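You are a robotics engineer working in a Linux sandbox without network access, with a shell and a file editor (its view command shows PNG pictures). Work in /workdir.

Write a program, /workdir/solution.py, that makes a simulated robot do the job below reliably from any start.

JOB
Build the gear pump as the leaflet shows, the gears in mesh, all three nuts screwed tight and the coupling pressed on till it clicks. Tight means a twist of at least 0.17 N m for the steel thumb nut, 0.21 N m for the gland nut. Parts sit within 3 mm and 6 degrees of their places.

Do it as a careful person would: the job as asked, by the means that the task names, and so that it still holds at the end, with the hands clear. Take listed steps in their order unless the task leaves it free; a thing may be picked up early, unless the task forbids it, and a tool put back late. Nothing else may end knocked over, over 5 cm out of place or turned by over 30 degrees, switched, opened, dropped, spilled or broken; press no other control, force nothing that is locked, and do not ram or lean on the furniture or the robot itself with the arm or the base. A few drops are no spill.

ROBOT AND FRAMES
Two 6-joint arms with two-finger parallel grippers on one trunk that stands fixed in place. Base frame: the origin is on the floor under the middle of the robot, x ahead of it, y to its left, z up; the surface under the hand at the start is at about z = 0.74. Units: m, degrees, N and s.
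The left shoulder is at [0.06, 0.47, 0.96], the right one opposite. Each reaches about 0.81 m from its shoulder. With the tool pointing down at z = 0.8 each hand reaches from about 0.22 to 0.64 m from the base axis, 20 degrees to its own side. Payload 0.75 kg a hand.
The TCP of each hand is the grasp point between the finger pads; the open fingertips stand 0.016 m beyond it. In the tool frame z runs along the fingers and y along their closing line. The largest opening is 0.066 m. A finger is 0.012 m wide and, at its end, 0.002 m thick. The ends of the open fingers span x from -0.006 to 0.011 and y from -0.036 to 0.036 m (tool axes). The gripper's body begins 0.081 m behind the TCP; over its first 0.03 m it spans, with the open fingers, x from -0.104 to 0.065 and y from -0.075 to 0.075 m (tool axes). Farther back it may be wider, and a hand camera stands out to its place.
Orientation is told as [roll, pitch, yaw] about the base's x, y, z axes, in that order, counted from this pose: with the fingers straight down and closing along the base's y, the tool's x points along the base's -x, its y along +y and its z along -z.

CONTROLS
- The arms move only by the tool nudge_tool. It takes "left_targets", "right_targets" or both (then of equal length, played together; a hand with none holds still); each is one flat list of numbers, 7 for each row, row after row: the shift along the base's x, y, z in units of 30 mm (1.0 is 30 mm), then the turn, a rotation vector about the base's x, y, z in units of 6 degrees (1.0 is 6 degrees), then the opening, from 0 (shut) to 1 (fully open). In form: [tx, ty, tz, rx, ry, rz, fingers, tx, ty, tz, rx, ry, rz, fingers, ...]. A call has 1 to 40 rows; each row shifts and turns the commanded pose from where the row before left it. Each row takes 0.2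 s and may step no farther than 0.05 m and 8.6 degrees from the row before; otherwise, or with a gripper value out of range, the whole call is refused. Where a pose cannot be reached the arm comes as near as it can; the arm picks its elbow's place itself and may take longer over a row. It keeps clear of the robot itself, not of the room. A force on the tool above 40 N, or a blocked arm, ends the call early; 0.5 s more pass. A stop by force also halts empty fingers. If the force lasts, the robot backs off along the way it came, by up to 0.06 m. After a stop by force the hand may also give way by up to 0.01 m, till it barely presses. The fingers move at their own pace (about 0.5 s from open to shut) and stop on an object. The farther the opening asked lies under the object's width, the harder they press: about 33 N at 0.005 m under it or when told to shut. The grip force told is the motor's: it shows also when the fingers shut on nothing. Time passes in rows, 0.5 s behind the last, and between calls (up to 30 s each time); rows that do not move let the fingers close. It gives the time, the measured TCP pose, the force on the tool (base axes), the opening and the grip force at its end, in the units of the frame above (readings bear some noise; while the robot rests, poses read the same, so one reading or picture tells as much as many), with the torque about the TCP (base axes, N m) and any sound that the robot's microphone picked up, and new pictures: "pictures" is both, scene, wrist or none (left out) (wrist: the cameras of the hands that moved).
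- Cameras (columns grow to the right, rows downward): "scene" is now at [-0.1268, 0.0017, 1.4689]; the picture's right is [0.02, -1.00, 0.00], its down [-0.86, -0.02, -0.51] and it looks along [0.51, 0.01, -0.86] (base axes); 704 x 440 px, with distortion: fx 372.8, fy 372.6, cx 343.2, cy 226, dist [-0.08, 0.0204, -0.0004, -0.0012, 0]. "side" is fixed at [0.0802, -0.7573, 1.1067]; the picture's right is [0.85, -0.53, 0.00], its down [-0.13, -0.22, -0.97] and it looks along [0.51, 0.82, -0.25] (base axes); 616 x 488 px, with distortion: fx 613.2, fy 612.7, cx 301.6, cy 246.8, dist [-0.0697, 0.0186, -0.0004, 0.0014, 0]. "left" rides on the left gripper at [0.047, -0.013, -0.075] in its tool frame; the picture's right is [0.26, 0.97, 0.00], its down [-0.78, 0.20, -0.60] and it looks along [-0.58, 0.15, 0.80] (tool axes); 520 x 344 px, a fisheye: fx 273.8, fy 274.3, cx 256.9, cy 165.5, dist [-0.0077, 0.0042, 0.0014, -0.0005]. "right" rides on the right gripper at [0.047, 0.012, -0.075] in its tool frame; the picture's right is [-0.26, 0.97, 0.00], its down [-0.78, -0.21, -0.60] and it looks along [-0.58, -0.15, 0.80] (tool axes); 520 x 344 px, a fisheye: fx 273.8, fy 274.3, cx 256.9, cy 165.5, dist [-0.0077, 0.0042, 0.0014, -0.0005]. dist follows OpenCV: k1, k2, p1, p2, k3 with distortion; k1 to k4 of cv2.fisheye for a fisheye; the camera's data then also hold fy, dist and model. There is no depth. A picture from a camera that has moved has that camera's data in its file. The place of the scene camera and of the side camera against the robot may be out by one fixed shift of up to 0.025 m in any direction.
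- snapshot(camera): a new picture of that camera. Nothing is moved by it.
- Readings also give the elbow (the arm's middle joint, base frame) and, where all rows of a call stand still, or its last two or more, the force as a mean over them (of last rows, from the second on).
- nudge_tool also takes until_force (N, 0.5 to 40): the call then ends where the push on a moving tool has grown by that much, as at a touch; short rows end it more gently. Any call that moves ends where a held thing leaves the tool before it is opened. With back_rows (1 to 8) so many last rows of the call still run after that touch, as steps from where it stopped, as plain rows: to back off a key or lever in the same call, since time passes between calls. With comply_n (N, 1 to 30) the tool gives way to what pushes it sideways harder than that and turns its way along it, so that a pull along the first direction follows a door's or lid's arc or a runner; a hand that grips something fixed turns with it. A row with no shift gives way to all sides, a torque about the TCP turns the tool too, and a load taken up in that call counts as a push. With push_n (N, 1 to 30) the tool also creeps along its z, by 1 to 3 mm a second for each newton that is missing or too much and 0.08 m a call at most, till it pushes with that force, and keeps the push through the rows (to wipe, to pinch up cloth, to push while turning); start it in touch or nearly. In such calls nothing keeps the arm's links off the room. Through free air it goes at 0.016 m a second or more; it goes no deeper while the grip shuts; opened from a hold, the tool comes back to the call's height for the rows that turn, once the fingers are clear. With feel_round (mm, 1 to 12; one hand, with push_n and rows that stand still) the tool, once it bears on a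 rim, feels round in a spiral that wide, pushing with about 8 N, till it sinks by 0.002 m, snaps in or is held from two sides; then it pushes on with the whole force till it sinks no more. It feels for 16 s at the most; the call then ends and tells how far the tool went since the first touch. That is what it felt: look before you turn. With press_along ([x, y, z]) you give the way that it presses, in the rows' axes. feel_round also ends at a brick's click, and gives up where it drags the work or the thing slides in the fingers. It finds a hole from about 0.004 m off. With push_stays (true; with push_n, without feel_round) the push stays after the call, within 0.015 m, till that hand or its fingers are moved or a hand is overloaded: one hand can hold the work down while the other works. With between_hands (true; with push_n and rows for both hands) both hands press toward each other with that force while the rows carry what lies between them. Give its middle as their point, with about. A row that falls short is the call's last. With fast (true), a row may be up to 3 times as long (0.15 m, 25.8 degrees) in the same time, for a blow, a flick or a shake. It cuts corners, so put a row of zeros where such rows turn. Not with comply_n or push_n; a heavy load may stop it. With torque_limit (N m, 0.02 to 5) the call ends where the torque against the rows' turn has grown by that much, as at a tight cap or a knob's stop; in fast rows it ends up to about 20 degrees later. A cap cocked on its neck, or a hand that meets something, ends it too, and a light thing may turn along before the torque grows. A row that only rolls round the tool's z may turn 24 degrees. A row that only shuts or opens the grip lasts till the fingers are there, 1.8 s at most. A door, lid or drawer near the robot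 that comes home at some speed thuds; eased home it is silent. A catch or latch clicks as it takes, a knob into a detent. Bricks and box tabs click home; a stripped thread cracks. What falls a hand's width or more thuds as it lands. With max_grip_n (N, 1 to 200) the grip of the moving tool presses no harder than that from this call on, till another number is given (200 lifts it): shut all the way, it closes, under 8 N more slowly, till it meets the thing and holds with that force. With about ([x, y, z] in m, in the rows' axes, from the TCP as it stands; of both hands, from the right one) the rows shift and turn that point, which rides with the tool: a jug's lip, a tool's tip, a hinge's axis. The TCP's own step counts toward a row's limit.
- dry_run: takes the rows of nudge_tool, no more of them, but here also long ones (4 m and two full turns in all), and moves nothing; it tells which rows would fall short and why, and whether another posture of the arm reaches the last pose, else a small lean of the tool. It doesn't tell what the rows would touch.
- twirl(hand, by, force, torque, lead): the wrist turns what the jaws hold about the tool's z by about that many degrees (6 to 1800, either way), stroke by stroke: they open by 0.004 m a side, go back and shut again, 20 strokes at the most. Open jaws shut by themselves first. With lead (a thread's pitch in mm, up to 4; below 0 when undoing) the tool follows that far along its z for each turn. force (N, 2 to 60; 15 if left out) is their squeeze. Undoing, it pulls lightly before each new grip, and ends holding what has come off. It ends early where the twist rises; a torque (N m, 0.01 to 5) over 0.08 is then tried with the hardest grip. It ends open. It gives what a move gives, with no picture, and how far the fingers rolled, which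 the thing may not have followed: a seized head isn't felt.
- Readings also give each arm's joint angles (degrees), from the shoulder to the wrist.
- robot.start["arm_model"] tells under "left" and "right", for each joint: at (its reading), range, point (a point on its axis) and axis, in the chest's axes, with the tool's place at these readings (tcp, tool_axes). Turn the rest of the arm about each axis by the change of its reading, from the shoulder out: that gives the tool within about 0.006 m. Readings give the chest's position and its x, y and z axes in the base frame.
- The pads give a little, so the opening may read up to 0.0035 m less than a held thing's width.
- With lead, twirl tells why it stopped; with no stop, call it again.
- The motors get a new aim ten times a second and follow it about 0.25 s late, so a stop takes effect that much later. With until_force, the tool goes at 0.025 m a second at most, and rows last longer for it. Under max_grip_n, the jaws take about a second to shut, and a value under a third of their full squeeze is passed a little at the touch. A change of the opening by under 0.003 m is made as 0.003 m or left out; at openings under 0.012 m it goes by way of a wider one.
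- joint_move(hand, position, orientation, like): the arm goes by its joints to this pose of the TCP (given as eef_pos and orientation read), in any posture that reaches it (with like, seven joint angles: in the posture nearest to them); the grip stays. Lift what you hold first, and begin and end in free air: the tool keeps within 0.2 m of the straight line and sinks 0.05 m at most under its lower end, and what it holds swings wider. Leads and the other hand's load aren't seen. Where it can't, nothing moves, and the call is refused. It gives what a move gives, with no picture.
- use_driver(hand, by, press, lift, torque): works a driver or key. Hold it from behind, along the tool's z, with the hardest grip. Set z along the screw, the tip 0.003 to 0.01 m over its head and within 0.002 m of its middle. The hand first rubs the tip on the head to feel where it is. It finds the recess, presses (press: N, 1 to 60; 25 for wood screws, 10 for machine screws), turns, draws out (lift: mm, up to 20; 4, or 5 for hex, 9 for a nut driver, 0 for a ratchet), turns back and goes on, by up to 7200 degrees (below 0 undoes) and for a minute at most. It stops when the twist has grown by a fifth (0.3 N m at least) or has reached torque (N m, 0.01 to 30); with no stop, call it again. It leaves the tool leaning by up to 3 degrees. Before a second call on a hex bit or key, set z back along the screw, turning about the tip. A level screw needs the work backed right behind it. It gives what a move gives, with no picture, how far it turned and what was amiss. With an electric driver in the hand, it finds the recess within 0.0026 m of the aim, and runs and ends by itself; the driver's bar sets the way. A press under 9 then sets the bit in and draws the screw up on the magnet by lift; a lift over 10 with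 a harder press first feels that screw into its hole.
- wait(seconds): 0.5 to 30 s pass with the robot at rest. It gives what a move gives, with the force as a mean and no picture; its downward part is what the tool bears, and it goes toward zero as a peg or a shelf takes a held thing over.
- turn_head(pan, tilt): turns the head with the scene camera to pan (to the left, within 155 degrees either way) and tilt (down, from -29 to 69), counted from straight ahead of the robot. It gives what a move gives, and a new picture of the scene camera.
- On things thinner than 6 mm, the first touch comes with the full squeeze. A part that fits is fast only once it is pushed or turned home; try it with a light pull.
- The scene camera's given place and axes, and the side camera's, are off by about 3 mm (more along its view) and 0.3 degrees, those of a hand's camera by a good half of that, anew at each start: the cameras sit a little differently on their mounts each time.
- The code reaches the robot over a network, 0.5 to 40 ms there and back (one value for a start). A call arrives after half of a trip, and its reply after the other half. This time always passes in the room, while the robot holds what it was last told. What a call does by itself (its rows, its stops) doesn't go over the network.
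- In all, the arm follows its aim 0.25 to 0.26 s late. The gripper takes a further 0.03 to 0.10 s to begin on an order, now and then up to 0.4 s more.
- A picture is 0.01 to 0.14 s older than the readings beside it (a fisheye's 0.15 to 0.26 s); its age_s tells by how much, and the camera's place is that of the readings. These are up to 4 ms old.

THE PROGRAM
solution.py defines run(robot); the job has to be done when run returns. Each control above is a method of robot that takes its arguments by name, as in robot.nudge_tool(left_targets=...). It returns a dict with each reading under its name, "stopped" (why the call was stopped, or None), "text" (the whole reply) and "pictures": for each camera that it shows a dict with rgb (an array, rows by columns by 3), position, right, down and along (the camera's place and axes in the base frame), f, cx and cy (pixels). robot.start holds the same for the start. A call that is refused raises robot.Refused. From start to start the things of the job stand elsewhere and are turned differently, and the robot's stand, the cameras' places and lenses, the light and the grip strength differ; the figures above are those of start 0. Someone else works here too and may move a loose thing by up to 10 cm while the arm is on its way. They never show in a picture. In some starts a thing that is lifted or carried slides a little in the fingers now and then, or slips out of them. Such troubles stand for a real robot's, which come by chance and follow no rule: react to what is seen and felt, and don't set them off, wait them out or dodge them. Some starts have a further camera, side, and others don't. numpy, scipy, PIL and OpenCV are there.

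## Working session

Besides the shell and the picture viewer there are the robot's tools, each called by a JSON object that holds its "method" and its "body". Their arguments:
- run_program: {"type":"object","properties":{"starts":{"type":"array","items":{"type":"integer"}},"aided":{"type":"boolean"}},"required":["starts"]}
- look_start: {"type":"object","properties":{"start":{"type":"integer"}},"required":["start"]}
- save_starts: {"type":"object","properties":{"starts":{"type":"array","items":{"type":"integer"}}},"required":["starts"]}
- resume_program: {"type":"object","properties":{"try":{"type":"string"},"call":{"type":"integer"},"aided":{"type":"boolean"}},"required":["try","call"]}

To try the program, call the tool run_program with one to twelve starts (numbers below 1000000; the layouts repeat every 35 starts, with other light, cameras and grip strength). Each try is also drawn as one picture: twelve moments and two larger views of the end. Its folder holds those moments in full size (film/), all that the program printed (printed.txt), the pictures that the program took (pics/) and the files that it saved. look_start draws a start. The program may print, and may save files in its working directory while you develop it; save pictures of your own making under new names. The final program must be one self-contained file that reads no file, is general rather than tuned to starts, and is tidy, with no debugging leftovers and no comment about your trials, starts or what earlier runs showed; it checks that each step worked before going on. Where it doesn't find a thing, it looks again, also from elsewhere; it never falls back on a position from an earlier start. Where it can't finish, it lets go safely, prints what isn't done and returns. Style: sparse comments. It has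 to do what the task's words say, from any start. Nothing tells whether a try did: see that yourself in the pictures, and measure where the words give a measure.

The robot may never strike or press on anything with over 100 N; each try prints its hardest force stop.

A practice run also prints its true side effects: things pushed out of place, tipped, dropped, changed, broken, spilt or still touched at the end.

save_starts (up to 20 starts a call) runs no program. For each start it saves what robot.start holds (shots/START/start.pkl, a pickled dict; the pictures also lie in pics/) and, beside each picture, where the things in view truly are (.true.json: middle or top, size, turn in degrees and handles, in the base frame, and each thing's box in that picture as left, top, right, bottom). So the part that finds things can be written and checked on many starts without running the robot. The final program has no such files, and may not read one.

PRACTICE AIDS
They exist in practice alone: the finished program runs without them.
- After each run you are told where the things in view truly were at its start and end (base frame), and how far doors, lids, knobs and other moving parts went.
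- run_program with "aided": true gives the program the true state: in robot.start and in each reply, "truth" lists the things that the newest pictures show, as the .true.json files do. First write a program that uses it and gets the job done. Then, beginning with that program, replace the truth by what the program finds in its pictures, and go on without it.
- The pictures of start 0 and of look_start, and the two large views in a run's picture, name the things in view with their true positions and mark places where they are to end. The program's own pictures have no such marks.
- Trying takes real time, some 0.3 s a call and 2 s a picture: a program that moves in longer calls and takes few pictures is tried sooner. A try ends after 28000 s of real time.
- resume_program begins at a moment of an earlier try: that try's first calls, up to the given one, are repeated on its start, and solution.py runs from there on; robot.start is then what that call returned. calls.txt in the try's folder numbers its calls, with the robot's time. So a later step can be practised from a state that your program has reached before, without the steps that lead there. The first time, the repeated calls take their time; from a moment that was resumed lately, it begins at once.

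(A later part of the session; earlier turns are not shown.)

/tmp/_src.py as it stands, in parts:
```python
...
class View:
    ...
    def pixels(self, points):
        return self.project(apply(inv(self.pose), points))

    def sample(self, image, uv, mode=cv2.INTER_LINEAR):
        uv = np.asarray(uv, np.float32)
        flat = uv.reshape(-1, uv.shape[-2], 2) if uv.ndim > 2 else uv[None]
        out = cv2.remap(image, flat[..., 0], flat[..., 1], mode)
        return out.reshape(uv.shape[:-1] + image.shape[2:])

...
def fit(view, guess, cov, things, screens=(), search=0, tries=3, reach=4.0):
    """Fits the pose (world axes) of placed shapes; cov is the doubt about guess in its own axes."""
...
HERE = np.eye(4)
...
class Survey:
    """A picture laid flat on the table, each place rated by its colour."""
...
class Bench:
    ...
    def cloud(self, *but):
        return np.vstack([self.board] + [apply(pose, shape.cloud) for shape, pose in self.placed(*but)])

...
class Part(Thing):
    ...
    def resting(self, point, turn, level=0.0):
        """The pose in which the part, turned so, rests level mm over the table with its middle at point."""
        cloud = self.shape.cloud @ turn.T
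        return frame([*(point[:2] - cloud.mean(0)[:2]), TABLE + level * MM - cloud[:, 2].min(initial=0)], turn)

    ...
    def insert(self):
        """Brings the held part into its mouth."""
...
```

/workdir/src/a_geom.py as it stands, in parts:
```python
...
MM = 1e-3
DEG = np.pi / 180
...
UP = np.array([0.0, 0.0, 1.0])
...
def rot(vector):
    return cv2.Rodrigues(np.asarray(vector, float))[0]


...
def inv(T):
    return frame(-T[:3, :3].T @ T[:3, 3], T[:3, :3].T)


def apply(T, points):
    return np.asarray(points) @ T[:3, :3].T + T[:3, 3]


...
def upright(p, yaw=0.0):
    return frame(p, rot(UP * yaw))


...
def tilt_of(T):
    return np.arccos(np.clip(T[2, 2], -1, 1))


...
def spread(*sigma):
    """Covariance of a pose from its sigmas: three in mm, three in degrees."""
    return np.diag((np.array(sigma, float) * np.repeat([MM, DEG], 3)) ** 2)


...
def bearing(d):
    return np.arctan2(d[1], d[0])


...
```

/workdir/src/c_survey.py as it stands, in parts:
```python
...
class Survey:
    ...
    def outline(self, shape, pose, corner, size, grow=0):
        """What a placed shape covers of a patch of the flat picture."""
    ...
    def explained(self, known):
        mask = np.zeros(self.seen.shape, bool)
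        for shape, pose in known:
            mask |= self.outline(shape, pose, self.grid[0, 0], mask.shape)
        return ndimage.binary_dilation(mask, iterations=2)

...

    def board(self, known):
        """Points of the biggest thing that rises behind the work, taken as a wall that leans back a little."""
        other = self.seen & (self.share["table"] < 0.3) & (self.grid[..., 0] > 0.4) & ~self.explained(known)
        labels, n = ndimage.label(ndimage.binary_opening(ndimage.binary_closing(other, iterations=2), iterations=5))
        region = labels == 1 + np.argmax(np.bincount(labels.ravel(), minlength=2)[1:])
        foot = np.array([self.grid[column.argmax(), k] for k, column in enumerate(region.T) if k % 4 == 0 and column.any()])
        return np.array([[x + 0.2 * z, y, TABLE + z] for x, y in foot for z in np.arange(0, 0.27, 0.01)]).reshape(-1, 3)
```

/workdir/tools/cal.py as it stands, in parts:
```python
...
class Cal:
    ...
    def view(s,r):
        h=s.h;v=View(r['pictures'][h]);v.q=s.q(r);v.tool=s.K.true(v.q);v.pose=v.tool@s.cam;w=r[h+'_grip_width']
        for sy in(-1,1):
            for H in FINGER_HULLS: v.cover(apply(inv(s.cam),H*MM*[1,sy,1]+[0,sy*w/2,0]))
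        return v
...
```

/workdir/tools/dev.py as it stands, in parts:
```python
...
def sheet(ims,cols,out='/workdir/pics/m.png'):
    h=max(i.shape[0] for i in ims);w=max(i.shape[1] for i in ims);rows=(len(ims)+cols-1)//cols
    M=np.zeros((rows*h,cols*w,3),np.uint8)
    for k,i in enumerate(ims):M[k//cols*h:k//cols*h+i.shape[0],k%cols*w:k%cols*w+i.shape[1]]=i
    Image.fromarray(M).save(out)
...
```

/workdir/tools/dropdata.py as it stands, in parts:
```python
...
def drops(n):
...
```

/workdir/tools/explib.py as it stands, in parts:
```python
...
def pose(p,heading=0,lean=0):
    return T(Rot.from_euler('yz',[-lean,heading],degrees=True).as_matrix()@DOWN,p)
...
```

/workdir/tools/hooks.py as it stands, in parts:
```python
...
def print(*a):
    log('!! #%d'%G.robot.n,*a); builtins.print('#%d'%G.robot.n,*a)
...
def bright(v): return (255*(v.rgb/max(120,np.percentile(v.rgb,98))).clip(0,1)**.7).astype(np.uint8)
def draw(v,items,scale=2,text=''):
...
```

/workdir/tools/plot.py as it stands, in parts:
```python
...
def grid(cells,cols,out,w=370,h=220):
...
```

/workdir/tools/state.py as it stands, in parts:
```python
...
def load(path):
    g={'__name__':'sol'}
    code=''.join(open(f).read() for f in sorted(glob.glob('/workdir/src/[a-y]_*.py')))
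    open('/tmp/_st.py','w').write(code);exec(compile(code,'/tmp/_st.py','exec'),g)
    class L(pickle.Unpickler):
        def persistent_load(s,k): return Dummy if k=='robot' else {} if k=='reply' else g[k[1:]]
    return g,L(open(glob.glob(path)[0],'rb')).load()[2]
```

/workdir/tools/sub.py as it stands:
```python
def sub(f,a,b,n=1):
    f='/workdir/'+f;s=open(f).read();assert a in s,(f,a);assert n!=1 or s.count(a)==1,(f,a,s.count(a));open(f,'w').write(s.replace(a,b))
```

```bash
cd /workdir; cat src/e_arm.py; cat tools/hooks.py; cat tools/exam.py tools/dropdata.py tools/blob.py tools/state.py /tmp/drop.py
```

```text
# ---------------------------------------------------------------- the arms

HEAVY = 2.0


class Trouble(Exception):
    """A step didn't work."""


class Slipped(Trouble):
    """The fingers have lost what they held."""


class Blocked(Trouble):
    """A move has been stopped."""


class Arm:
    """Moves one soft arm to true poses: each joint is led by as much as weight and friction hold it back."""

    OPEN = 0.066
    LIFTS = 0.555  # farther out, the shoulder can't raise a heavy part
    DROOP = np.array([0, 1.0, 0.73, 7.4, 3.7, 0]) * DEG
    PLAY = np.array([0.11, 0.21, 0.3, 0.1, 0.15, 0.1]) * DEG
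    PLAY_BY_LOAD = np.array([0, 0.51, 0, 0, 0, 0]) * DEG
    GIVE = np.array([0, 0.28, 0.17, 0.3, 0.4, 5.0]) * DEG

    def __init__(self, robot, side):
        self.robot, self.side = robot, side
        self.chain = Chain(robot.start, side)
        self.trim = np.zeros(12)
        self.trim_cov = np.diag(np.array([0.02, 0.08, 0.08, 0.06, 0.06, 0.03, 0.03, 0.1, 0.08, 0.05, 0.05, 0.05]) * DEG) ** 2
        self.opening, self.span, self.parked, self.clicked = self.OPEN, 0.0, False, False
        self.weight, self.push, self.centre, self.bare = 0.0, 0.0, np.zeros(3), None
        self.note(robot.start)
        self.aim, self.lost = self.q + self.band(self.q)[0], True
        picture = robot.start["pictures"][side]
        self.lens = inv(self.chain.read(self.q)) @ View(picture).pose
        self.lens_doubt = spread(1.2, 1.2, 2, 0.12, 0.12, 0.12)
        self.find_lens(picture)

    def note(self, reply):
        self.reply = reply
        self.q = self.chain.angles(reply, self.side)
        self.pose = self.chain.true(self.q)
        self.width = reply[self.side + "_grip_width"]
        self.force = np.array(reply.get(self.side + "_mean force", reply[self.side + "_wrist_force"]))
        self.twist = reply[self.side + "_moment"][2]
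        self.clicked |= bool(re.search(r"heard:.*(snap|click)", reply.get("text", "")))

    def out(self, pose):
        return np.linalg.norm(pose[:2, 3] - self.chain.shoulder[:2])

    def find_lens(self, picture):
        """Finds how the camera sits on the hand from the edges of the fingers."""
        view, A = View(picture), adjoint(self.lens)
        view.pose = self.lens
        found = fit(view, HERE, A @ self.lens_doubt @ A.T, [(finger_shape(self.width), HERE)], search=12, reach=5)
        if found.support > 0.7:
            self.lens = inv(found.pose) @ self.lens
            self.lens_doubt = np.linalg.inv(np.linalg.inv(self.lens_doubt) + A.T @ found.info @ A)

    def look(self):
        self.drive([], still=1, pictures="wrist")
        view = View(self.reply["pictures"][self.side])
        view.pose = self.pose @ self.lens
        for hull in finger_hulls(self.width):
            view.cover(apply(inv(self.lens), hull))
        return view

    def band(self, q):
        """Middle and half width of the range of leads within which each joint stays put."""
        load = self.chain.load(q)
        cargo = self.GIVE * (self.weight - self.push) * self.chain.lever(q, self.centre)
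        return (self.DROOP * load + cargo + self.trim[:6],
                self.PLAY + self.PLAY_BY_LOAD * np.abs(load + cargo / DEG * 0.6) + self.trim[6:])

    def carry(self, weight, centre=np.zeros(3)):
        """Tells of a load in the hand; what is learnt under a heavy one is forgotten with it."""
        if self.weight > HEAVY:
            self.trim, self.trim_cov, self.chain.error, self.chain.cov = self.bare
        if weight > HEAVY:
            self.bare = [a.copy() for a in (self.trim, self.trim_cov, self.chain.error, self.chain.cov)]
            self.chain.cov[14:, 14:] += spread(0.4, 0.4, 0.4, 0.1, 0.1, 0.1)
        self.weight, self.push, self.centre = weight, 0.0, centre
        self.pose = self.chain.true(self.q)

    def learn_band(self, ways):
        k = np.nonzero(ways)[0]
        middle, half = self.band(self.q)
        back = np.linalg.pinv(self.chain.forward(self.q)[1])[k]
        noise = back @ spread(0.6, 0.6, 0.6, 0.23, 0.23, 0.23) @ back.T + np.eye(len(k)) * (0.06 * DEG) ** 2
        H = np.c_[np.eye(6), np.diag(ways)][k]
        self.trim_cov[:6, :6] += np.eye(6) * (0.015 * DEG) ** 2
        self.trim_cov += np.diag(np.array([0, 2, 1, 1, 1, 2, 0, 0, 0, 0, 0, 0]) * 0.01 * DEG * self.weight) ** 2
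        miss, cov = (self.aim - self.q - middle - half * ways)[k], H @ self.trim_cov @ H.T + noise
        if len(k) and miss @ np.linalg.solve(cov, miss) < 25:
            gain = self.trim_cov @ H.T @ np.linalg.inv(cov)
            self.trim += gain @ miss
            self.trim_cov -= gain @ H @ self.trim_cov
        elif len(k):
            self.trim_cov[k, k] += (0.3 * miss) ** 2

    def drive(self, aims, still=0, **options):
        """Sends commanded joint angles as rows."""
        rows, last = [], self.chain.read(self.aim)
        for aim in aims:
            T = self.chain.read(aim)
            row = np.r_[(T[:3, 3] - last[:3, 3]) / 0.03, rotvec(T[:3, :3] @ last[:3, :3].T) / (6 * DEG)]
            n = int(max(np.linalg.norm(row[:3]) / 1.6, np.linalg.norm(row[3:]) / 1.4)) + 1
            rows += [row / n] * n
            last, self.aim = T, aim
        rows += [np.zeros(6)] * still
        for k in range(0, len(rows), 40):
            flat = [round(float(v), 5) for row in rows[k:k + 40] for v in (*row, self.opening / self.OPEN)]
            self.note(self.robot.nudge_tool(**{self.side + "_targets": flat}, **options))
            stopped = self.reply["stopped"] or ("is now the" in self.reply["text"] and "out of reach")
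            if stopped:
                self.jump(self.q)
            if self.width < self.span - 4 * MM:
                raise Slipped(f"the {self.side} hand holds nothing")
            if stopped:
                raise Blocked(stopped)

    def track(self, path, free=True, **options):
        """Follows a path of joint angles, taking up each joint's friction ahead of its motion."""
        at, aims, least = self.q, [], 0.06 * DEG
        ways, spent = np.zeros(6), self.weight > HEAVY and self.out(self.pose) > self.LIFTS + 0.05
        for k, q in enumerate(path):
            ahead = path[min(k + 2, len(path) - 1)] - at
            ways = np.where(np.abs(ahead) > least, np.sign(ahead), ways)
            ways[SHOULDER] = max(ways[SHOULDER], 0) if spent else ways[SHOULDER]
            middle, half = self.band(q)
            if k == 0 and np.abs(self.q + middle + half * ways - self.aim).max() > 0.5 * DEG:
                aims.append(self.q + middle + 0.8 * half * ways)
            aims.append(q + middle + half * ways)
            at = q
        before = self.q
        self.drive(aims, **options)
        if free:
            self.learn_band(ways * (ways * (self.q - before) > 0.1 * DEG))

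    def follow(self, poses, **options):
        path = [self.q]
        for pose in poses:
            path.append(self.chain.solve(pose, path[-1], self.chain.true))
            if path[-1] is None:
                raise Trouble(f"the {self.side} arm can't reach a pose")
        self.track(path[1:], **options)

    def line(self, goal, pace=0.015, **options):
        """A straight way, pace metres a row."""
        start = self.pose
        shift, turn = goal[:3, 3] - start[:3, 3], rotvec(goal[:3, :3] @ start[:3, :3].T)
        n = int(max(np.linalg.norm(shift) / pace, np.linalg.norm(turn) / (7 * DEG))) + 1
        self.follow([frame(start[:3, 3] + shift * t, rot(turn * t) @ start[:3, :3])
                     for t in np.arange(1, n + 1) / n], **options)

    def rise(self, height, pace=0.005, back=0.0):
        self.line(shifted(self.pose, UP * height - self.pose[:3, 2] * back), pace)

    def descend(self, goal, gain=0.6, pace=0.004):
        """Goes on down to goal's height, mending part of the sideways miss."""
        self.slide((goal[:3, 3] - self.pose[:3, 3]) * [gain, gain, 1], pace)

    def slide(self, shift, pace=0.002, **options):
        """Shifts the commanded pose as it is."""
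        n, start = int(np.linalg.norm(shift) / pace) + 1, self.chain.read(self.aim)
        aims = [self.aim]
        for k in range(n):
            aims.append(self.chain.solve(shifted(start, np.multiply(shift, (k + 1) / n)), aims[-1]))
            if aims[-1] is None:
                raise Trouble(f"the {self.side} arm can't reach a pose")
        self.drive(aims[1:], **options)

    def jump(self, q):
        """Goes by the joints; this also makes the commanded pose known again."""
        middle, half = self.band(q)
        self.aim = q + middle + half * np.sign(q - self.q) * (np.abs(q - self.q) > 0.1 * DEG)
        T = self.chain.read(self.aim)
        try:
            self.note(self.robot.joint_move(
                hand=self.side, position=T[:3, 3].tolist(), like=np.insert(self.aim / DEG, 2, 0).tolist(),
                orientation=Rotation.from_matrix(T[:3, :3] @ DOWN).as_euler("xyz", degrees=True).tolist()))
            self.lost = bool(self.reply["stopped"])
        except self.robot.Refused:
            self.lost = True
        if self.lost:
            self.aim = self.q.copy()

    def open(self, width):
        self.opening, self.span = min(width, self.OPEN), 0.0
        self.drive([], still=1)

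    def shut(self, span):
        """Shuts on something that wide, and from then on checks that it is still there."""
        self.opening, self.span = 0.0, span
        self.drive([], still=1)
        if self.width > span + 4 * MM:
            raise Slipped(f"the {self.side} hand has caught something else")


# ======== dev hooks (never part of the final file)
import pickle, os, sys, io, builtins, traceback
np.set_printoptions(precision=2, suppress=True, linewidth=220)
def show(v6): return (np.asarray(v6) / np.repeat([MM, DEG], 3)).round(1)
class G: robot=None; job=None; fits=[]; npic=0; pics=True; stop=None; last={}
def log(*a):
    with open('log.txt','a') as f: builtins.print(*a,file=f)
def print(*a):
    log('!! #%d'%G.robot.n,*a); builtins.print('#%d'%G.robot.n,*a)
class Logged:
    def __init__(s, robot):
        s.r = robot; s.start = robot.start; s.Refused = robot.Refused; s.n = 0; s.last = robot.start
    def __getattr__(s, name):
        f = getattr(s.r, name)
        def call(**k):
            try: r = f(**k)
            except s.Refused as e:
                log('   #',s.n,name,'REFUSED',e); raise
            s.n += 1; s.last = r
            extra = [l for l in r['text'].split('\n') if not l.startswith(('left_', 'right_', 'chest', 'head pan', 'time:', 'left joints', 'right joints', 'truth', 'stops so far'))]
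            if r.get('stopped') or (extra and name not in ('snapshot', 'turn_head')): log('   #', s.n, name, '|', ' / '.join(extra)[:300])
            if r.get('pictures') and r.get('truth') is not None: pickle.dump((s.n,r['truth']),open('truth.pkl','ab'))
            return r
        return call
def bright(v): return (255*(v.rgb/max(120,np.percentile(v.rgb,98))).clip(0,1)**.7).astype(np.uint8)
def draw(v,items,scale=2,text=''):
    im=bright(v); im[v.free==0]=(im[v.free==0]*[.8,.8,1]).astype(np.uint8)
    im=cv2.resize(im,None,fx=scale,fy=scale,interpolation=cv2.INTER_CUBIC)
    for pose,things,screens in items:
        o=Outline(v,inv(v.pose)@pose,things,[(s,inv(pose)@p) for s,p in screens])
        if not len(o):continue
        off,q=o.match(v,1.5)
        for u,a,b in zip(o.uv,off,q):
            p=(u+.5)*scale-.5
            cv2.circle(im,(int(p[0]*16),int(p[1]*16)),12,(0,255,0) if abs(a)<.8 and b>.4 else (255,0,0),-1,cv2.LINE_AA,4)
    cv2.putText(im,text,(3,14),0,.5,(255,255,0),1,cv2.LINE_AA)
    return im
SHAPES={k:v for k,v in globals().items() if isinstance(v,Shape)}
def shape_name(s): return next((k for k,v in SHAPES.items() if v is s),'?')
_fit=fit
def fit(view,guess,cov,things,screens=(),*a,**k):
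    f=_fit(view,guess,cov,things,screens,*a,**k); G.fits.append((view,view.pose.copy(),guess,things,screens,f)); del G.fits[:-40]; return f
def shown(tag,pick=None,extra=''):
    if not G.fits: return log('   ',tag,extra)
    view,vp,guess,things,screens,f=pick or max(G.fits,key=lambda r:r[5].count*r[5].support)
    G.npic+=1; os.makedirs('dbg',exist_ok=True); now,view.pose=view.pose,vp; A=getattr(view,'arm',None)
    cv2.imwrite('dbg/%03d.jpg'%G.npic,draw(view,[(f.pose,things,screens)],text='%d #%d %s %.2f'%(G.npic,G.robot.n,tag,f.support))[...,::-1],[1,85]); view.pose=now
    pickle.dump(dict(n=G.npic,call=G.robot.n,name=tag,sum=int(view.rgb.sum(dtype=float)),pose=vp,guess=guess,found=f.pose,support=f.support,count=f.count,
       things=[(shape_name(s),p) for s,p in things],screens=[(shape_name(s),p) for s,p in screens],**(A or {})),open('views.pkl','ab'))
    log('    fit #%d'%G.robot.n,tag,show(unstep(inv(G.fits[0][2])@f.pose)),'%.2f %d pic %d'%(f.support,f.count,G.npic),extra)
TRUE={'bush':'carbon bush','cover':'pump cover','thumb nut':'steel thumb nut','seal':'shaft seal','coupling':'shaft coupling'}
def tru(part):
    if not hasattr(part,'name') or G.robot.last.get('truth') is None: return ''
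    T=[t for t in G.robot.last['truth'] if t['name']==TRUE.get(part.name,part.name)]
    if not T: return 'TRUE unseen'
    W=frame([.575,.03,.74])@inv(part.bench.jig.pose); P=W@(part.where() if part.where() is not None else part.seat)
    t=min(T,key=lambda t:np.linalg.norm(np.array(t['centre'])-P[:3,3])); mid=apply(P,[0,0,part.shape.cloud[:,2].max()/2])
    return 'TRUE at %s foot %.0f tilt %s yaw %s | mine-true %s'%(((np.array(t['centre'])-[.575,.03,0])[:2]/MM).round(0),(t['foot_top_z'][0]-.74)/MM,t['tilt'],t['yaw'],((mid-t['centre'])/MM).round(1))
def after(cls,name):
    def deco(g):
        f=cls.__dict__[name]
        def w(s,*a,**k):
            G.fits=[]; r=f(s,*a,**k); g(s,r,*a,**k); return r
        setattr(cls,name,w)
    return deco
@after(Arm,'look')
def _(s,v): v.arm=dict(lens=s.lens,width=s.width,tool=s.pose,q=s.q,side=s.side)
@after(Bench,'see_jig')
def _(s,r,arm,view): shown('jig',G.fits[-1],'ok' if r else 'NO')
@after(Bench,'spot')
def _(s,r,view,thing,*a,**k): shown('spot '+thing.name,None,('ok ' if r else 'NO ')+tru(thing))
@after(Part,'review')
def _(s,r,view):
    n,f=G.fits[0],max(G.fits[1:],key=lambda r:r[5].count*r[5].support)
    mv=(f[5].pose-n[2])[:3,3]/MM
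    shown('held '+s.name,f if f[5].support>n[5].support+.08+.035*(np.linalg.norm(mv[:2])+max(0,mv[2])) else n,'near %.2f far %.2f lean %.1f '%(n[5].support,f[5].support,tilt_of(inv(s.held)@frame(R=DOWN))/DEG)+tru(s))
@after(Part,'height')
def _(s,r,*a): shown('height '+s.name,max(G.fits,key=lambda r:r[5].support*r[5].count/(r[5].count+10)),'-> %s '%(r if r is None else round(r,1))+tru(s))
@after(Bush,'height')
def _(s,r,view,*a):
    if not G.fits: G.fits=[(view,view.pose,s.seat,[(BUSH,HERE)],(),Fit(s.seat))]; shown('shade',None,'-> %s '%r+tru(s))
@after(Bench,'find_fixtures')
def _(s,r): shown('fixtures',None,'jig %s rack %s shift %s'%(show(unstep(s.jig.pose)),show(unstep(s.rack.pose)),s.eye_shift/MM))
@after(Bench,'survey')
def _(s,r,sight,parts):
    for p in parts: log('    survey #%d'%G.robot.n,p.name,None if p.pose is None else show(unstep(p.pose))[[0,1,5]],tru(p))
@after(Job,'see_rack')
def _(s,r): log('    rack',show(unstep(inv(s.bench.jig.pose)@s.bench.rack.pose)),'teeth',[round(wrap(yaw_of(p.pose),36*DEG)/DEG,1) for p in s.todo if isinstance(p,Gear)])
@after(Arm,'shut')
def _(s,r,span): pass
G.mouth=None
def before(cls,name):
    def deco(g):
        f=cls.__dict__[name]
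        def w(s,*a,**k): g(s,*a,**k); return f(s,*a,**k)
        setattr(cls,name,w)
    return deco
@after(Mouth,'__init__')
def _(s,r,*a,**k): G.mouth=s
@before(Part,'take')
def _(s,arm,heading,lean,*a): log('  take #%d'%G.robot.n,s.name,arm.side,'heading %.0f lean %.0f'%(heading/DEG,lean/DEG),'put',s.heading and round(s.heading/DEG),show(unstep(s.pose))[[0,1,5]])
def shutlog(s):
    A=s.carrier; log('  shut #%d'%G.robot.n,((A.pose[:3,3]-s.grasp(s.pose,heading_of(A.pose),tilt_of(A.pose@frame(R=DOWN)))[:3,3])/MM).round(1),'w %.1f'%(A.width/MM),A.reply[A.side+'_grasp_force'])
before(Part,'note_grip')(shutlog); before(Plate,'note_grip')(shutlog)
for _n in('relay','put_down','insert','release','set_aside'):
    before(Part,_n)(lambda s,*a,_n=_n,**k:log('  %s #%d'%(_n,G.robot.n),s.name))
@before(Plate,'drag')
def _(s,arm): log('  drag #%d'%G.robot.n,s.name,show(unstep(s.where()))[[0,1,5]])
@after(Nut,'sweep')
def _(s,r,lean): log('  sweep',round(lean/DEG),np.array(r)/DEG)
@after(Bench,'refresh')
def _(s,r): pass
_drive=Arm.drive
def drive(s,aims,still=0,**o):
    try: _drive(s,aims,still,**o)
    finally:
        m,h=s.band(s.q); f=sys._getframe(1); names=[]
        while f and len(names)<9: names.append(f.f_code.co_name); f=f.f_back
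        by=[n for n in names if n not in('w','track','follow','drive','<lambda>','press')]
        pickle.dump(dict(n=G.robot.n,side=s.side,t=s.reply['time'],aim=s.aim,q=s.q,m=m,h=h,F=s.force,M=s.reply[s.side+'_moment'],pose=s.pose,rows=len(aims),w=s.width,stop=s.reply['stopped'],by='/'.join(by[:2]),weight=s.weight),open('drive.pkl','ab'))
        M=G.mouth
        if len(aims) and M is not None and M.part.held is not None and M.arm is s and M.miss()[2]<35 and np.abs(M.miss()[:2]).max()<20:
            log('      #%d %-14s'%(G.robot.n,'/'.join(by[:2])),M.miss().round(1),(rotvec(M.part.where()[:3,:3]@M.place[:3,:3].T)@M.axes.T/DEG).round(1),'F',s.force.round(0))
        elif len(aims) and by[0] in('finish','stroke') and s.span:
            p=G.job.todo[0]; log('      #%d stroke t%.0f'%(G.robot.n,s.reply['time']),((apply(s.pose,TIP)-p.seat[:3,3])/MM).round(1),'h %.1f'%(heading_of(s.pose)/DEG),'F',s.force.round(0),'M',s.reply[s.side+'_moment'],'w %.1f'%(s.width/MM))
Arm.drive=drive
def persistent(o):
    if isinstance(o,Logged): return 'robot'
    if isinstance(o,Shape): return 'S'+shape_name(o)
    if isinstance(o,type) and globals().get(o.__name__) is o and o.__name__ not in('Rotation',): return 'C'+o.__name__
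    if isinstance(o,dict) and 'stopped' in o and 'text' in o or o is G.robot.start: return 'reply'
class Saver(pickle.Pickler):
    def persistent_id(s,o): return persistent(o)
    def reducer_override(s,o):
        if persistent(type(o)): return blank,(type(o),),o.__dict__
        return NotImplemented
import copyreg
blank=copyreg.__newobj__
class Loader(pickle.Unpickler):
    def persistent_load(s,k): return G.robot if k=='robot' else G.robot.start if k=='reply' else globals()[k[1:]]
def save_state(name):
    os.makedirs('states',exist_ok=True)
    with open('states/%04d_%s.pkl'%(G.robot.n,name.replace(' ','_')),'wb') as f: Saver(f,4).dump((G.robot.n,G.npic,G.job))
class Enough(Exception): pass
@before(Part,'mount')
def _(s):
    log('STEP',s.name,'#%d t%.0f'%(G.robot.n,G.robot.last['time'])); G.mouth=None
    if G.job.todo[0] is s: save_state(s.name)
    if G.stop==s.name: raise Trouble('dev stop')
_init=Job.__init__
def init(s,robot):
    G.job=s
    if 'BLOB' not in globals(): return _init(s,robot)
    import base64,zlib
    jobs=[Loader(io.BytesIO(zlib.decompress(base64.b64decode(b)))).load() for b in BLOB]
    robot.n,G.npic,job=min(jobs,key=lambda j:sum(np.abs(a.q/DEG-np.delete(robot.start[a.side+'_joint angles'],2)).sum() for a in(j[2].bench.left,j[2].bench.right)))
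    s.__dict__.update(job.__dict__)
    for a in(s.bench.left,s.bench.right): a.note(robot.start); a.lost=True
Job.__init__=init
_run=run
def run(robot):
    G.robot=Logged(robot)
    try: _run(G.robot)
    except Exception: log(traceback.format_exc()); raise
    log('END #%d t%.0f'%(G.robot.n,G.robot.last['time']))
"""examine/pick_out on the drop data"""
import sys;sys.path.insert(0,'/workdir/tools')
from dropdata import *
from state import load
import time
TRUE={'bush':'carbon bush','cover':'pump cover','thumb nut':'steel thumb nut','seal':'shaft seal','coupling':'shaft coupling'}
kinds=sys.argv[1].split(',');ims=[]
for n in map(int,sys.argv[2:] or(0,3,7,12,21,30)):
    g,job=load('/workdir/runs/050_start%d/states/*dropped*'%n);b=job.bench;off=b.jig.pose[:3,3]-[.575,.03,.74]
    for p in job.todo:
        if isinstance(p,g['Racked']):p.levels=(p.slot[2,3]/MM,15.2)
    rng=np.random.default_rng(n)
    for d in drops(n):
        t=d['t']
        if not t or not any(k in t['name'] for k in kinds):continue
        p=next(p for p in job.todo if TRUE.get(p.name,p.name)==t['name']);c=np.array(t['centre'])+off
        if t['name']=='drive gear':
            v=drops(n)[0]['view'];idl=next(q for q in job.todo if q.name=='idler gear');c=None
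            ti=next(x for x in d['truth'] if x['name']=='idler gear') if any(x['name']=='idler gear' for x in d['truth']) else None
            c=np.array(t['centre'])+off
            if t['tilt']>45:
                a=np.radians(t['yaw']);c=np.array({0:[.581,.406,0],12:[.581,.336,0]}[n])+off
        t0=time.time();F=list(p.guesses(d['view'],c+np.r_[rng.normal(0,.003,2),0]));F.sort(key=lambda f:-f.merit);f=F[0]
        ax=lambda f:f.pose[:3,2]
        alt=next((x for x in F if ax(x)@ax(f)<.8),f)
        mid=apply(f.pose,[0,0,p.shape.cloud[:,2].max()/2])
        print(n,t['name'][-9:],'true tilt',t['tilt'],'| tilt %.0f az %.0f sup %.2f merit %.0f'%(tilt_of(f.pose)/DEG,bearing(ax(f))/DEG,f.support,f.merit),((mid-t['centre']-off)/MM).round(1),'| alt tilt %.0f az %.0f sup %.2f merit %.0f'%(tilt_of(alt.pose)/DEG,bearing(ax(alt))/DEG,alt.support,alt.merit),'%.0fs'%(time.time()-t0),flush=True)
        v=d['view'];u=v.pixels(mid[None])[0].astype(int);w=80 if 'gear' in t['name'] or 'pin' in t['name'] else 40
        x0,y0=np.clip(u[0]-w,0,520-2*w),np.clip(u[1]-w,0,344-2*w)
        ims.append(draw(v,[(f.pose,[(p.shape,HERE)],b.screens(v,p))],80/w*1.25,(x0,y0,x0+2*w,y0+2*w),text='%d %s %s'%(n,t['name'][-8:],t['tilt'])))
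sheet(ims,8,'/workdir/pics/%s.png'%kinds[0])
from dev import *
def drops(n):
    D=pickle.load(open('/workdir/tools/drop%d.pkl'%n,'rb'))
    for d in D:
        v=View(d['pic']);v.pose=d['pose'];m=d['arm']
        if m:
            for hull in finger_hulls(m['width']):v.cover(apply(inv(m['lens']),hull))
        d['view']=v
    return D
import sys,zlib,base64
print('BLOB=',[base64.b64encode(zlib.compress(open(f,'rb').read(),9)).decode() for f in sys.argv[1:]])
"""load a saved job state against the current src"""
import sys,pickle,glob,io
sys.path.insert(0,'/workdir/tools')
import dev
class Dummy:
    Refused=KeyError;n=0;start={};last={}
def load(path):
    g={'__name__':'sol'}
    code=''.join(open(f).read() for f in sorted(glob.glob('/workdir/src/[a-y]_*.py')))
    open('/tmp/_st.py','w').write(code);exec(compile(code,'/tmp/_st.py','exec'),g)
    class L(pickle.Unpickler):
        def persistent_load(s,k): return Dummy if k=='robot' else {} if k=='reply' else g[k[1:]]
    return g,L(open(glob.glob(path)[0],'rb')).load()[2]
def build(s):
    s.prepare()
    b=s.bench; rng=np.random.default_rng(int(abs(b.jig.pose[0,3])*1e7)%1000)
    order=[p for p in s.todo if isinstance(p,Racked)]+[p for p in s.todo if p.loose and not isinstance(p,Plate)]
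    was={}
    for p in order:
        try:
            racked=isinstance(p,Racked); was[p]=p.pose
            if racked: cost,lean,take,_=p.plan(p.pose); arm=p.arm
            else:
                cloud=b.cloud(p); cost,take,arm,lean=min(((*p.takes(a,p.pose,l*DEG,cloud),a,l*DEG) for a in (b.left,b.right) for l in (45,38,30)),key=lambda o:o[0]-3*o[3])
            if cost==np.inf: continue
            p.lean=lean; p.take(arm,take,lean); arm.carry(p.weight,apply(p.held,UP*.008))
            arm.rise(0.02); h=0
            if racked:
                h=rng.choice([0,0,.008,.03])
                if h: arm.rise(h,.015)
            else:
                for t in (60,50,40):
                    goal=turned(arm.pose,apply(p.where(),UP*.01),arm.pose[:3,1]*t*DEG); h=t
                    if strain(arm,goal)<np.inf: break
                else: h=-1
                if h>0:
                    arm.line(goal); arm.rise(TABLE+.02-apply(p.where(),UP*.01)[2])
            log('DROP',p.name,h,show(unstep(p.where())))
            p.release(None,8)
        except Trouble as t:
            print(p.name,t)
            if p.held is not None: p.release(None,8)
    data=[]
    def keep(kind,v,t=None): data.append(dict(kind=kind,rgb=v.rgb.astype(np.uint8),sum=int(v.rgb.sum(dtype=float)),pose=v.pose,arm=getattr(v,'arm',None),truth=G.robot.last['truth'],t=t))
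    for v in b.scenes(): keep('scene',v)
    off=b.jig.pose[:3,3]-[.575,.03,.74]
    for t in data[0]['truth']:
        log('LIES',t['name'],t['centre'],t['tilt'],t['yaw'],t['foot_top_z'])
        if t['name'] in('gear case','pump cover') or not any(k in t['name'] for k in('pin','gear','bush','nut','seal','coupling')): continue
        c=np.array(t['centre'])+off; arm=min(b.left,b.right,key=lambda a:np.linalg.norm(a.chain.shoulder-c))
        try: keep('hand',b.overlook(arm,c,0,15,.15),t)
        except Trouble as e: print(t['name'],e)
    for v in b.scenes(): keep('scene',v); break
    pickle.dump(data,open('data.pkl','wb')); save_state('dropped')
Job.build=build
Job.leave=lambda s:None
```

```bash
cd /workdir; cat src_049/[a-y]_*.py > solution.py; python3 -m py_compile solution.py; cat tools/dev.py; time python3 tools/exam.py thumb,bush
```

```text
import sys,pickle,glob,json,os
sys.path.insert(0,'/workdir/tools')
def load_src(pattern='[a-y]_*.py'):
    g={}
    code=''.join(open(f).read() for f in sorted(glob.glob('/workdir/src/'+pattern)))
    open('/tmp/_src.py','w').write(code)
    exec(compile(code,'/tmp/_src.py','exec'),g);return g
globals().update({k:v for k,v in load_src().items() if not k.startswith('__')})
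from PIL import Image
np.set_printoptions(precision=2,suppress=True,linewidth=200)
def bright(v): return (255*(v.rgb/max(120,np.percentile(v.rgb,98))).clip(0,1)**.7).astype(np.uint8)
def draw(v,items,scale=2,crop=None,mask=True,text=''):
    im=bright(v)
    if mask: im[v.free==0]=(im[v.free==0]*[.8,.8,1]).astype(np.uint8)
    x0,y0,x1,y1=crop or (0,0,im.shape[1],im.shape[0])
    im=cv2.resize(im[y0:y1,x0:x1],None,fx=scale,fy=scale,interpolation=cv2.INTER_CUBIC)
    for it in items:
        pose,things=it[:2];screens=it[2] if len(it)>2 else ()
        T=inv(v.pose)@pose;o=Outline(v,T,things,[(s,inv(pose)@p) for s,p in screens])
        if not len(o):continue
        off,q=o.match(v,1.5)
        for u,a,b in zip(o.uv,off,q):
            c=(0,255,0) if abs(a)<.8 and b>.4 else (255,0,0)
            p=((u-[x0,y0])+.5)*scale-.5
            cv2.circle(im,(int(p[0]*16),int(p[1]*16)),int(8*max(1,scale*.5)),c,-1,cv2.LINE_AA,4)
    cv2.putText(im,text,(3,14),0,.5,(255,255,0),1,cv2.LINE_AA)
    return im
def sheet(ims,cols,out='/workdir/pics/m.png'):
    h=max(i.shape[0] for i in ims);w=max(i.shape[1] for i in ims);rows=(len(ims)+cols-1)//cols
    M=np.zeros((rows*h,cols*w,3),np.uint8)
    for k,i in enumerate(ims):M[k//cols*h:k//cols*h+i.shape[0],k%cols*w:k%cols*w+i.shape[1]]=i
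    Image.fromarray(M).save(out)
def show(v6): return np.asarray(v6)/np.repeat([MM,DEG],3)
def views(run):
    ims={}
    for f in glob.glob(f'/workdir/runs/{run}/pics/*.png'):
        rgb=np.array(Image.open(f).convert('RGB'));ims[int(rgb.sum(dtype=float))]=f
    out=[];fh=open(f'/workdir/runs/{run}/views.pkl','rb')
    while True:
        try:m=pickle.load(fh)
        except EOFError:break
        f=ims.get(m['sum'])
        if f is None:continue
        def make(f=f,m=m):
            p=json.load(open(f[:-4]+'.json'));p['rgb']=np.array(Image.open(f).convert('RGB'));v=View(p);v.pose=m['pose']
            if 'lens' in m:
                for hull in finger_hulls(m['width']):v.cover(apply(inv(m['lens']),hull))
            return v
        m['view']=make;m['file']=f;out.append(m)
    return out
def stream(f):
    out=[];fh=open(f,'rb')
    while True:
        try:out.append(pickle.load(fh))
        except EOFError:return out
0 rbon bush true tilt 90 | tilt 89 az 64 sup 0.69 merit 17 [ 0.  -0.3 -0.2] | alt tilt 91 az -117 sup 0.71 merit 17 1s
0 rbon bush true tilt 90 | tilt 89 az 67 sup 0.72 merit 19 [ 0.1 -0.8 -0.3] | alt tilt 91 az -114 sup 0.71 merit 17 1s
0 thumb nut true tilt 73 | tilt 91 az -123 sup 0.52 merit 13 [3.4 4.9 1.1] | alt tilt 90 az -58 sup 0.52 merit 11 2s
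0 thumb nut true tilt 0 | tilt 0 az 44 sup 0.75 merit 32 [-1.5 -1.3 -0.3] | alt tilt 70 az -120 sup 0.40 merit 9 1s
3 rbon bush true tilt 0 | tilt 0 az -157 sup 0.96 merit 39 [ 0.7  1.3 -0.3] | alt tilt 90 az 151 sup 0.61 merit 15 1s
3 rbon bush true tilt 90 | tilt 88 az -60 sup 0.88 merit 29 [ 1.4  1.6 -0.6] | alt tilt 92 az 121 sup 0.83 merit 27 1s
3 thumb nut true tilt 71 | tilt 93 az -152 sup 0.61 merit 18 [6.3 5.8 1.2] | alt tilt 70 az -4 sup 0.51 merit 11 1s
3 thumb nut true tilt 180 | tilt 180 az -44 sup 0.86 merit 27 [-1.   1.2  0.1] | alt tilt 0 az 69 sup 0.67 merit 25 2s
7 rbon bush true tilt 90 | tilt 92 az -109 sup 0.80 merit 23 [1.3 0.2 0.1] | alt tilt 91 az 66 sup 0.81 merit 19 1s
7 rbon bush true tilt 90 | tilt 92 az -91 sup 0.80 merit 22 [1. 1. 0.] | alt tilt 88 az 89 sup 0.75 merit 21 1s
7 thumb nut true tilt 71 | tilt 73 az -21 sup 0.59 merit 15 [ 0.3  3.1 -0.1] | alt tilt 71 az -87 sup 0.52 merit 13 2s
7 thumb nut true tilt 180 | tilt 0 az 18 sup 0.75 merit 32 [-2.4 -1.4 -0.3] | alt tilt 180 az 80 sup 0.82 merit 25 2s
12 rbon bush true tilt 90 | tilt 88 az -52 sup 0.82 merit 25 [-0.4  0.1 -0.5] | alt tilt 92 az 35 sup 0.83 merit 25 1s
12 rbon bush true tilt 90 | tilt 89 az -140 sup 0.84 merit 27 [-0.7  0.1  0. ] | alt tilt 91 az 40 sup 0.87 merit 26 1s
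12 thumb nut true tilt 71 | tilt 91 az -121 sup 0.53 merit 13 [6.9 5.4 1.2] | alt tilt 90 az 58 sup 0.44 merit 8 2s
12 thumb nut true tilt 180 | tilt 180 az 108 sup 0.79 merit 23 [-0.   0.1 -0. ] | alt tilt 0 az 24 sup 0.57 merit 19 2s
21 rbon bush true tilt 0 | tilt 0 az -167 sup 0.89 merit 35 [-0.4 -0.9 -0.2] | alt tilt 90 az 0 sup 0.71 merit 14 1s
21 rbon bush true tilt 90 | tilt 89 az -45 sup 0.78 merit 23 [-0.3  0.8 -0.2] | alt tilt 89 az -138 sup 0.75 merit 22 1s
21 thumb nut true tilt 180 | tilt 180 az 141 sup 0.68 merit 17 [-1.  -1.9 -0. ] | alt tilt 0 az 53 sup 0.53 merit 16 2s
21 thumb nut true tilt 71 | tilt 73 az -136 sup 0.61 merit 20 [ 0.2 -0.9 -0.3] | alt tilt 0 az 118 sup 0.39 merit 8 2s
30 rbon bush true tilt 90 | tilt 90 az 74 sup 0.81 merit 24 [ 0.3 -1.1 -0.4] | alt tilt 90 az -106 sup 0.84 merit 24 1s
30 rbon bush true tilt 90 | tilt 92 az 71 sup 0.78 merit 21 [-0.6 -0.7 -0.2] | alt tilt 91 az -103 sup 0.75 merit 19 1s
30 thumb nut true tilt 180 | tilt 179 az -169 sup 0.86 merit 28 [-0.2 -0.3 -0.2] | alt tilt 0 az 53 sup 0.55 merit 18 2s
30 thumb nut true tilt 90 | tilt 72 az 48 sup 0.58 merit 15 [ -8.9 -10.   -1.4] | alt tilt 89 az -125 sup 0.56 merit 14 2s
real	0m31.125s
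user	0m32.385s
sys	0m0.441s
```

View /workdir/pics/thumb.png

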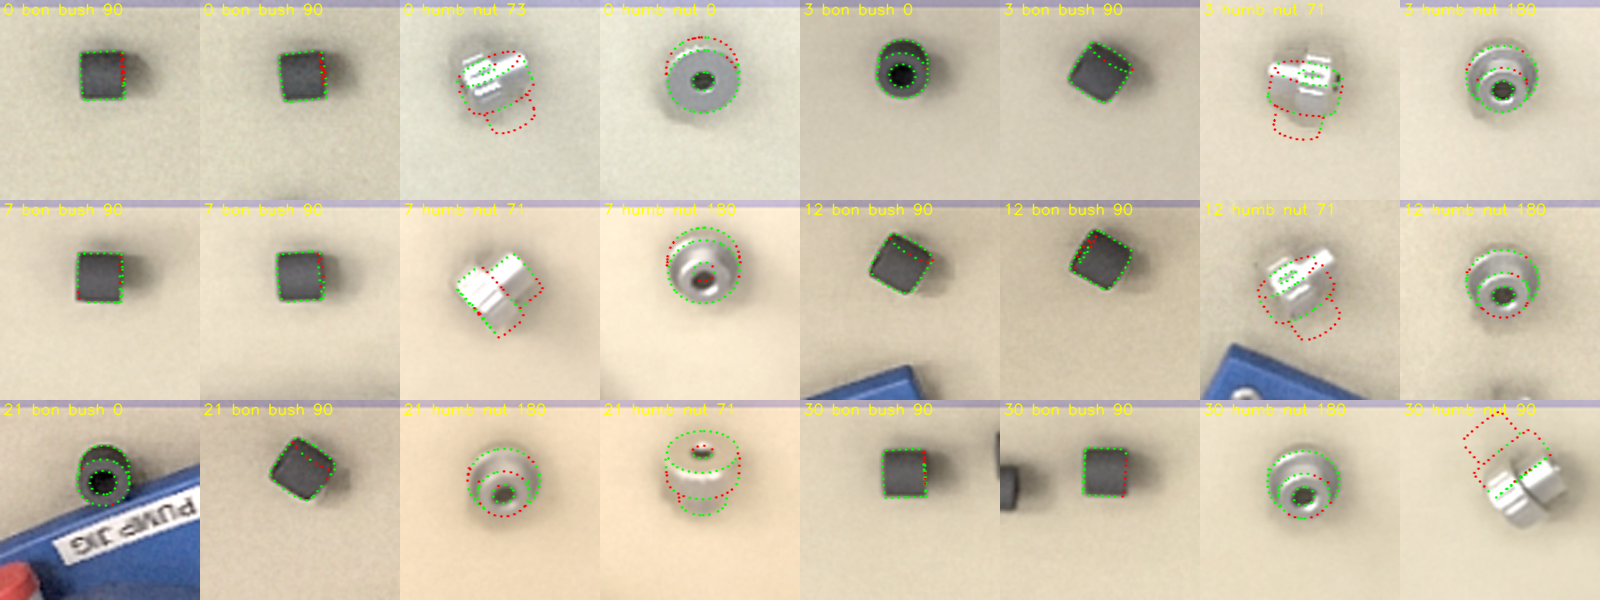

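```bash
cd /workdir; cat > /tmp/mask.py <<'E'
import sys;sys.path.insert(0,'/workdir/tools')
from dropdata import *
from state import load
ims=[]
for n in (0,3,7,12,21,30):
    g,job=load('/workdir/runs/050_start%d/states/*dropped*'%n);off=job.bench.jig.pose[:3,3]-[.575,.03,.74]
    for d in drops(n):
        t=d['t']
        if not t or 'thumb' not in t['name']:continue
        c=np.array(t['centre'])+off;s=Survey(d['view'])
        k=np.round((c[:2]-s.grid[0,0])/s.CELL).astype(int);sl=(slice(k[0]-20,k[0]+20),slice(k[1]-20,k[1]+20))
        rgb=s.view.sample(bright(s.view).astype(np.float32),s.uv[sl]).astype(np.uint8)
        m=np.dstack([s.share['grey'][sl],s.share['table'][sl]*.5,s.share['black'][sl]])*255
        ims.append(cv2.resize(np.vstack([rgb,m.astype(np.uint8)]),None,fx=4,fy=4,interpolation=0))
sheet(ims,6)
E
python3 /tmp/mask.py; for s in 0 3 7 12 21 30; do tail -1 runs/050_start$s/calls.txt; done
```

```text
277 411.3 s turn_head
274 419.0 s turn_head
266 407.3 s turn_head
281 423.9 s turn_head
278 409.9 s turn_head
256 382.7 s turn_head
```

View /workdir/pics/m.png

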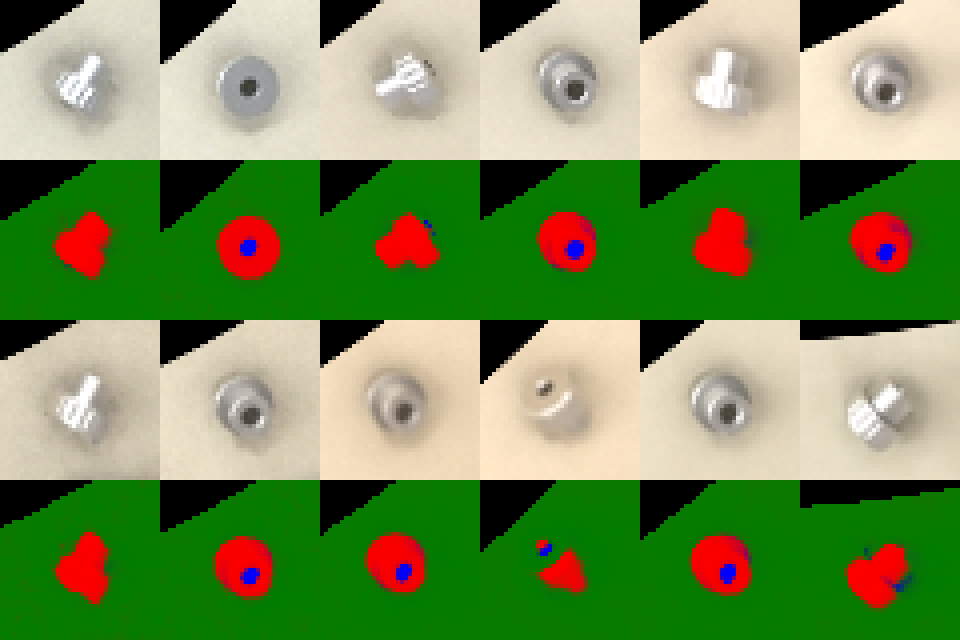

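```bash
cd /workdir; cat > /tmp/e1.py <<'E'
import sys;sys.path.insert(0,'/workdir/tools')
from sub import sub
sub('src/c_survey.py','''    def board(self, known):''','''    def overlap(self, shape, pose, taken):
        """How nearly a placed shape covers just what stands out from the table there."""
        inside = self.outline(shape, pose, self.grid[0, 0], self.seen.shape)
        around = cv2.dilate(np.uint8(inside), np.ones((13, 13))).astype(bool) & self.seen & ~taken
        inside, other = inside[around], 1 - self.share["table"][around]
        return (other[inside].sum() + 5) / (np.maximum(other, inside).sum() + 6)

    def board(self, known):''')
E
python3 /tmp/e1.py
cat > /tmp/ex2.py <<'E'
import sys;sys.path.insert(0,'/workdir/tools')
from dropdata import *
from state import load
import time
TRUE={'bush':'carbon bush','cover':'pump cover','thumb nut':'steel thumb nut','seal':'shaft seal','coupling':'shaft coupling'}
def guesses(self,view,point):
    screens,sight=self.bench.screens(view,self),Survey(view);taken=sight.explained(screens)
    for level, tilt, azimuth in itertools.product(self.levels, (0, *self.rests), np.arange(0, 360, 30) * DEG):
        rest = self.resting(point, rot(UP * azimuth) @ rot([0, tilt * DEG, 0]), level)
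        pivot, loose = upright(apply(rest, self.shape.cloud.mean(0)), azimuth), self.askew if tilt else 0.5
        for search,s in((20,6),(0,2)):
            found = fit(view, pivot, spread(s, s, 1.5 * loose, loose, 2.5 * loose, 12), [(self.shape, inv(pivot) @ rest)],screens, search, 2)
            found.pose = found.pose @ inv(pivot) @ rest
            found.ov=sight.overlap(self.shape,found.pose,taken);found.score=found.support*found.ov**2
            yield found
kinds=sys.argv[1].split(',');ims=[]
for n in map(int,sys.argv[2:] or(0,3,7,12,21,30)):
    g,job=load('/workdir/runs/050_start%d/states/*dropped*'%n);b=job.bench;off=b.jig.pose[:3,3]-[.575,.03,.74]
    for p in job.todo:
        if isinstance(p,g['Racked']):p.levels=(p.slot[2,3]/MM,15.2)
    rng=np.random.default_rng(n)
    for d in drops(n):
        t=d['t']
        if not t or not any(k in t['name'] for k in kinds):continue
        p=next(p for p in job.todo if TRUE.get(p.name,p.name)==t['name']);c=np.array(t['centre'])+off
        t0=time.time();F=list(guesses(p,d['view'],c+np.r_[rng.normal(0,.001,2),0]));F.sort(key=lambda f:-f.score);f=F[0]
        ax=lambda f:f.pose[:3,2]
        alt=next((x for x in F if ax(x)@ax(f)<.8),f)
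        mid=apply(f.pose,[0,0,p.shape.cloud[:,2].max()/2])
        print(n,t['name'][-9:],'true tilt',t['tilt'],'| tilt %.0f az %.0f sup %.2f ov %.2f'%(tilt_of(f.pose)/DEG,bearing(ax(f))/DEG,f.support,f.ov),((mid-t['centre']-off)/MM).round(1),'| alt tilt %.0f az %.0f sup %.2f ov %.2f'%(tilt_of(alt.pose)/DEG,bearing(ax(alt))/DEG,alt.support,alt.ov),'%.0fs'%(time.time()-t0),flush=True)
        v=d['view'];u=v.pixels(mid[None])[0].astype(int);w=80 if 'gear' in t['name'] or 'pin' in t['name'] else 32
        x0,y0=np.clip(u[0]-w,0,520-2*w),np.clip(u[1]-w,0,344-2*w)
        ims.append(draw(v,[(f.pose,[(p.shape,HERE)],b.screens(v,p))],128/w,(x0,y0,x0+2*w,y0+2*w),text='%d %s %s'%(n,t['name'][-8:],t['tilt'])))
sheet(ims,6,'/workdir/pics/%s.png'%kinds[0])
E
python3 /tmp/ex2.py thumb
```

```text
0 thumb nut true tilt 73 | tilt 70 az 57 sup 0.50 ov 0.57 [-0.3 -0.5 -0.3] | alt tilt 90 az -60 sup 0.45 ov 0.60 3s
0 thumb nut true tilt 0 | tilt 0 az 118 sup 0.76 ov 0.73 [-1.5 -1.2 -0.4] | alt tilt 90 az 61 sup 0.42 ov 0.69 3s
3 thumb nut true tilt 71 | tilt 71 az -10 sup 0.47 ov 0.60 [ 2.7  2.2 -0.1] | alt tilt 91 az 123 sup 0.49 ov 0.57 3s
3 thumb nut true tilt 180 | tilt 180 az -16 sup 0.86 ov 0.71 [-0.9  1.2 -0. ] | alt tilt 0 az 140 sup 0.66 ov 0.68 2s
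7 thumb nut true tilt 71 | tilt 73 az -21 sup 0.59 ov 0.66 [ 0.3  3.2 -0.2] | alt tilt 71 az -127 sup 0.48 ov 0.60 3s
7 thumb nut true tilt 180 | tilt 180 az 36 sup 0.82 ov 0.72 [ 0.2 -0.3 -0.1] | alt tilt 0 az 133 sup 0.77 ov 0.70 3s
12 thumb nut true tilt 71 | tilt 70 az 63 sup 0.52 ov 0.57 [0.8 1.1 0.2] | alt tilt 72 az -32 sup 0.32 ov 0.64 3s
12 thumb nut true tilt 180 | tilt 180 az 107 sup 0.80 ov 0.71 [ 0.1  0.2 -0.3] | alt tilt 90 az -45 sup 0.50 ov 0.71 3s
21 thumb nut true tilt 180 | tilt 180 az 85 sup 0.69 ov 0.71 [-0.5 -1.3 -0.7] | alt tilt 90 az -62 sup 0.54 ov 0.66 3s
21 thumb nut true tilt 71 | tilt 73 az -138 sup 0.61 ov 0.34 [ 0.4 -1.  -0.4] | alt tilt 71 az -8 sup 0.39 ov 0.39 2s
30 thumb nut true tilt 180 | tilt 180 az 86 sup 0.86 ov 0.74 [ 0.  -0.1 -0.5] | alt tilt 0 az 78 sup 0.60 ov 0.71 3s
30 thumb nut true tilt 90 | tilt 90 az -63 sup 0.54 ov 0.58 [-0.8 -1.1  0. ] | alt tilt 91 az 123 sup 0.57 ov 0.57 3s
```

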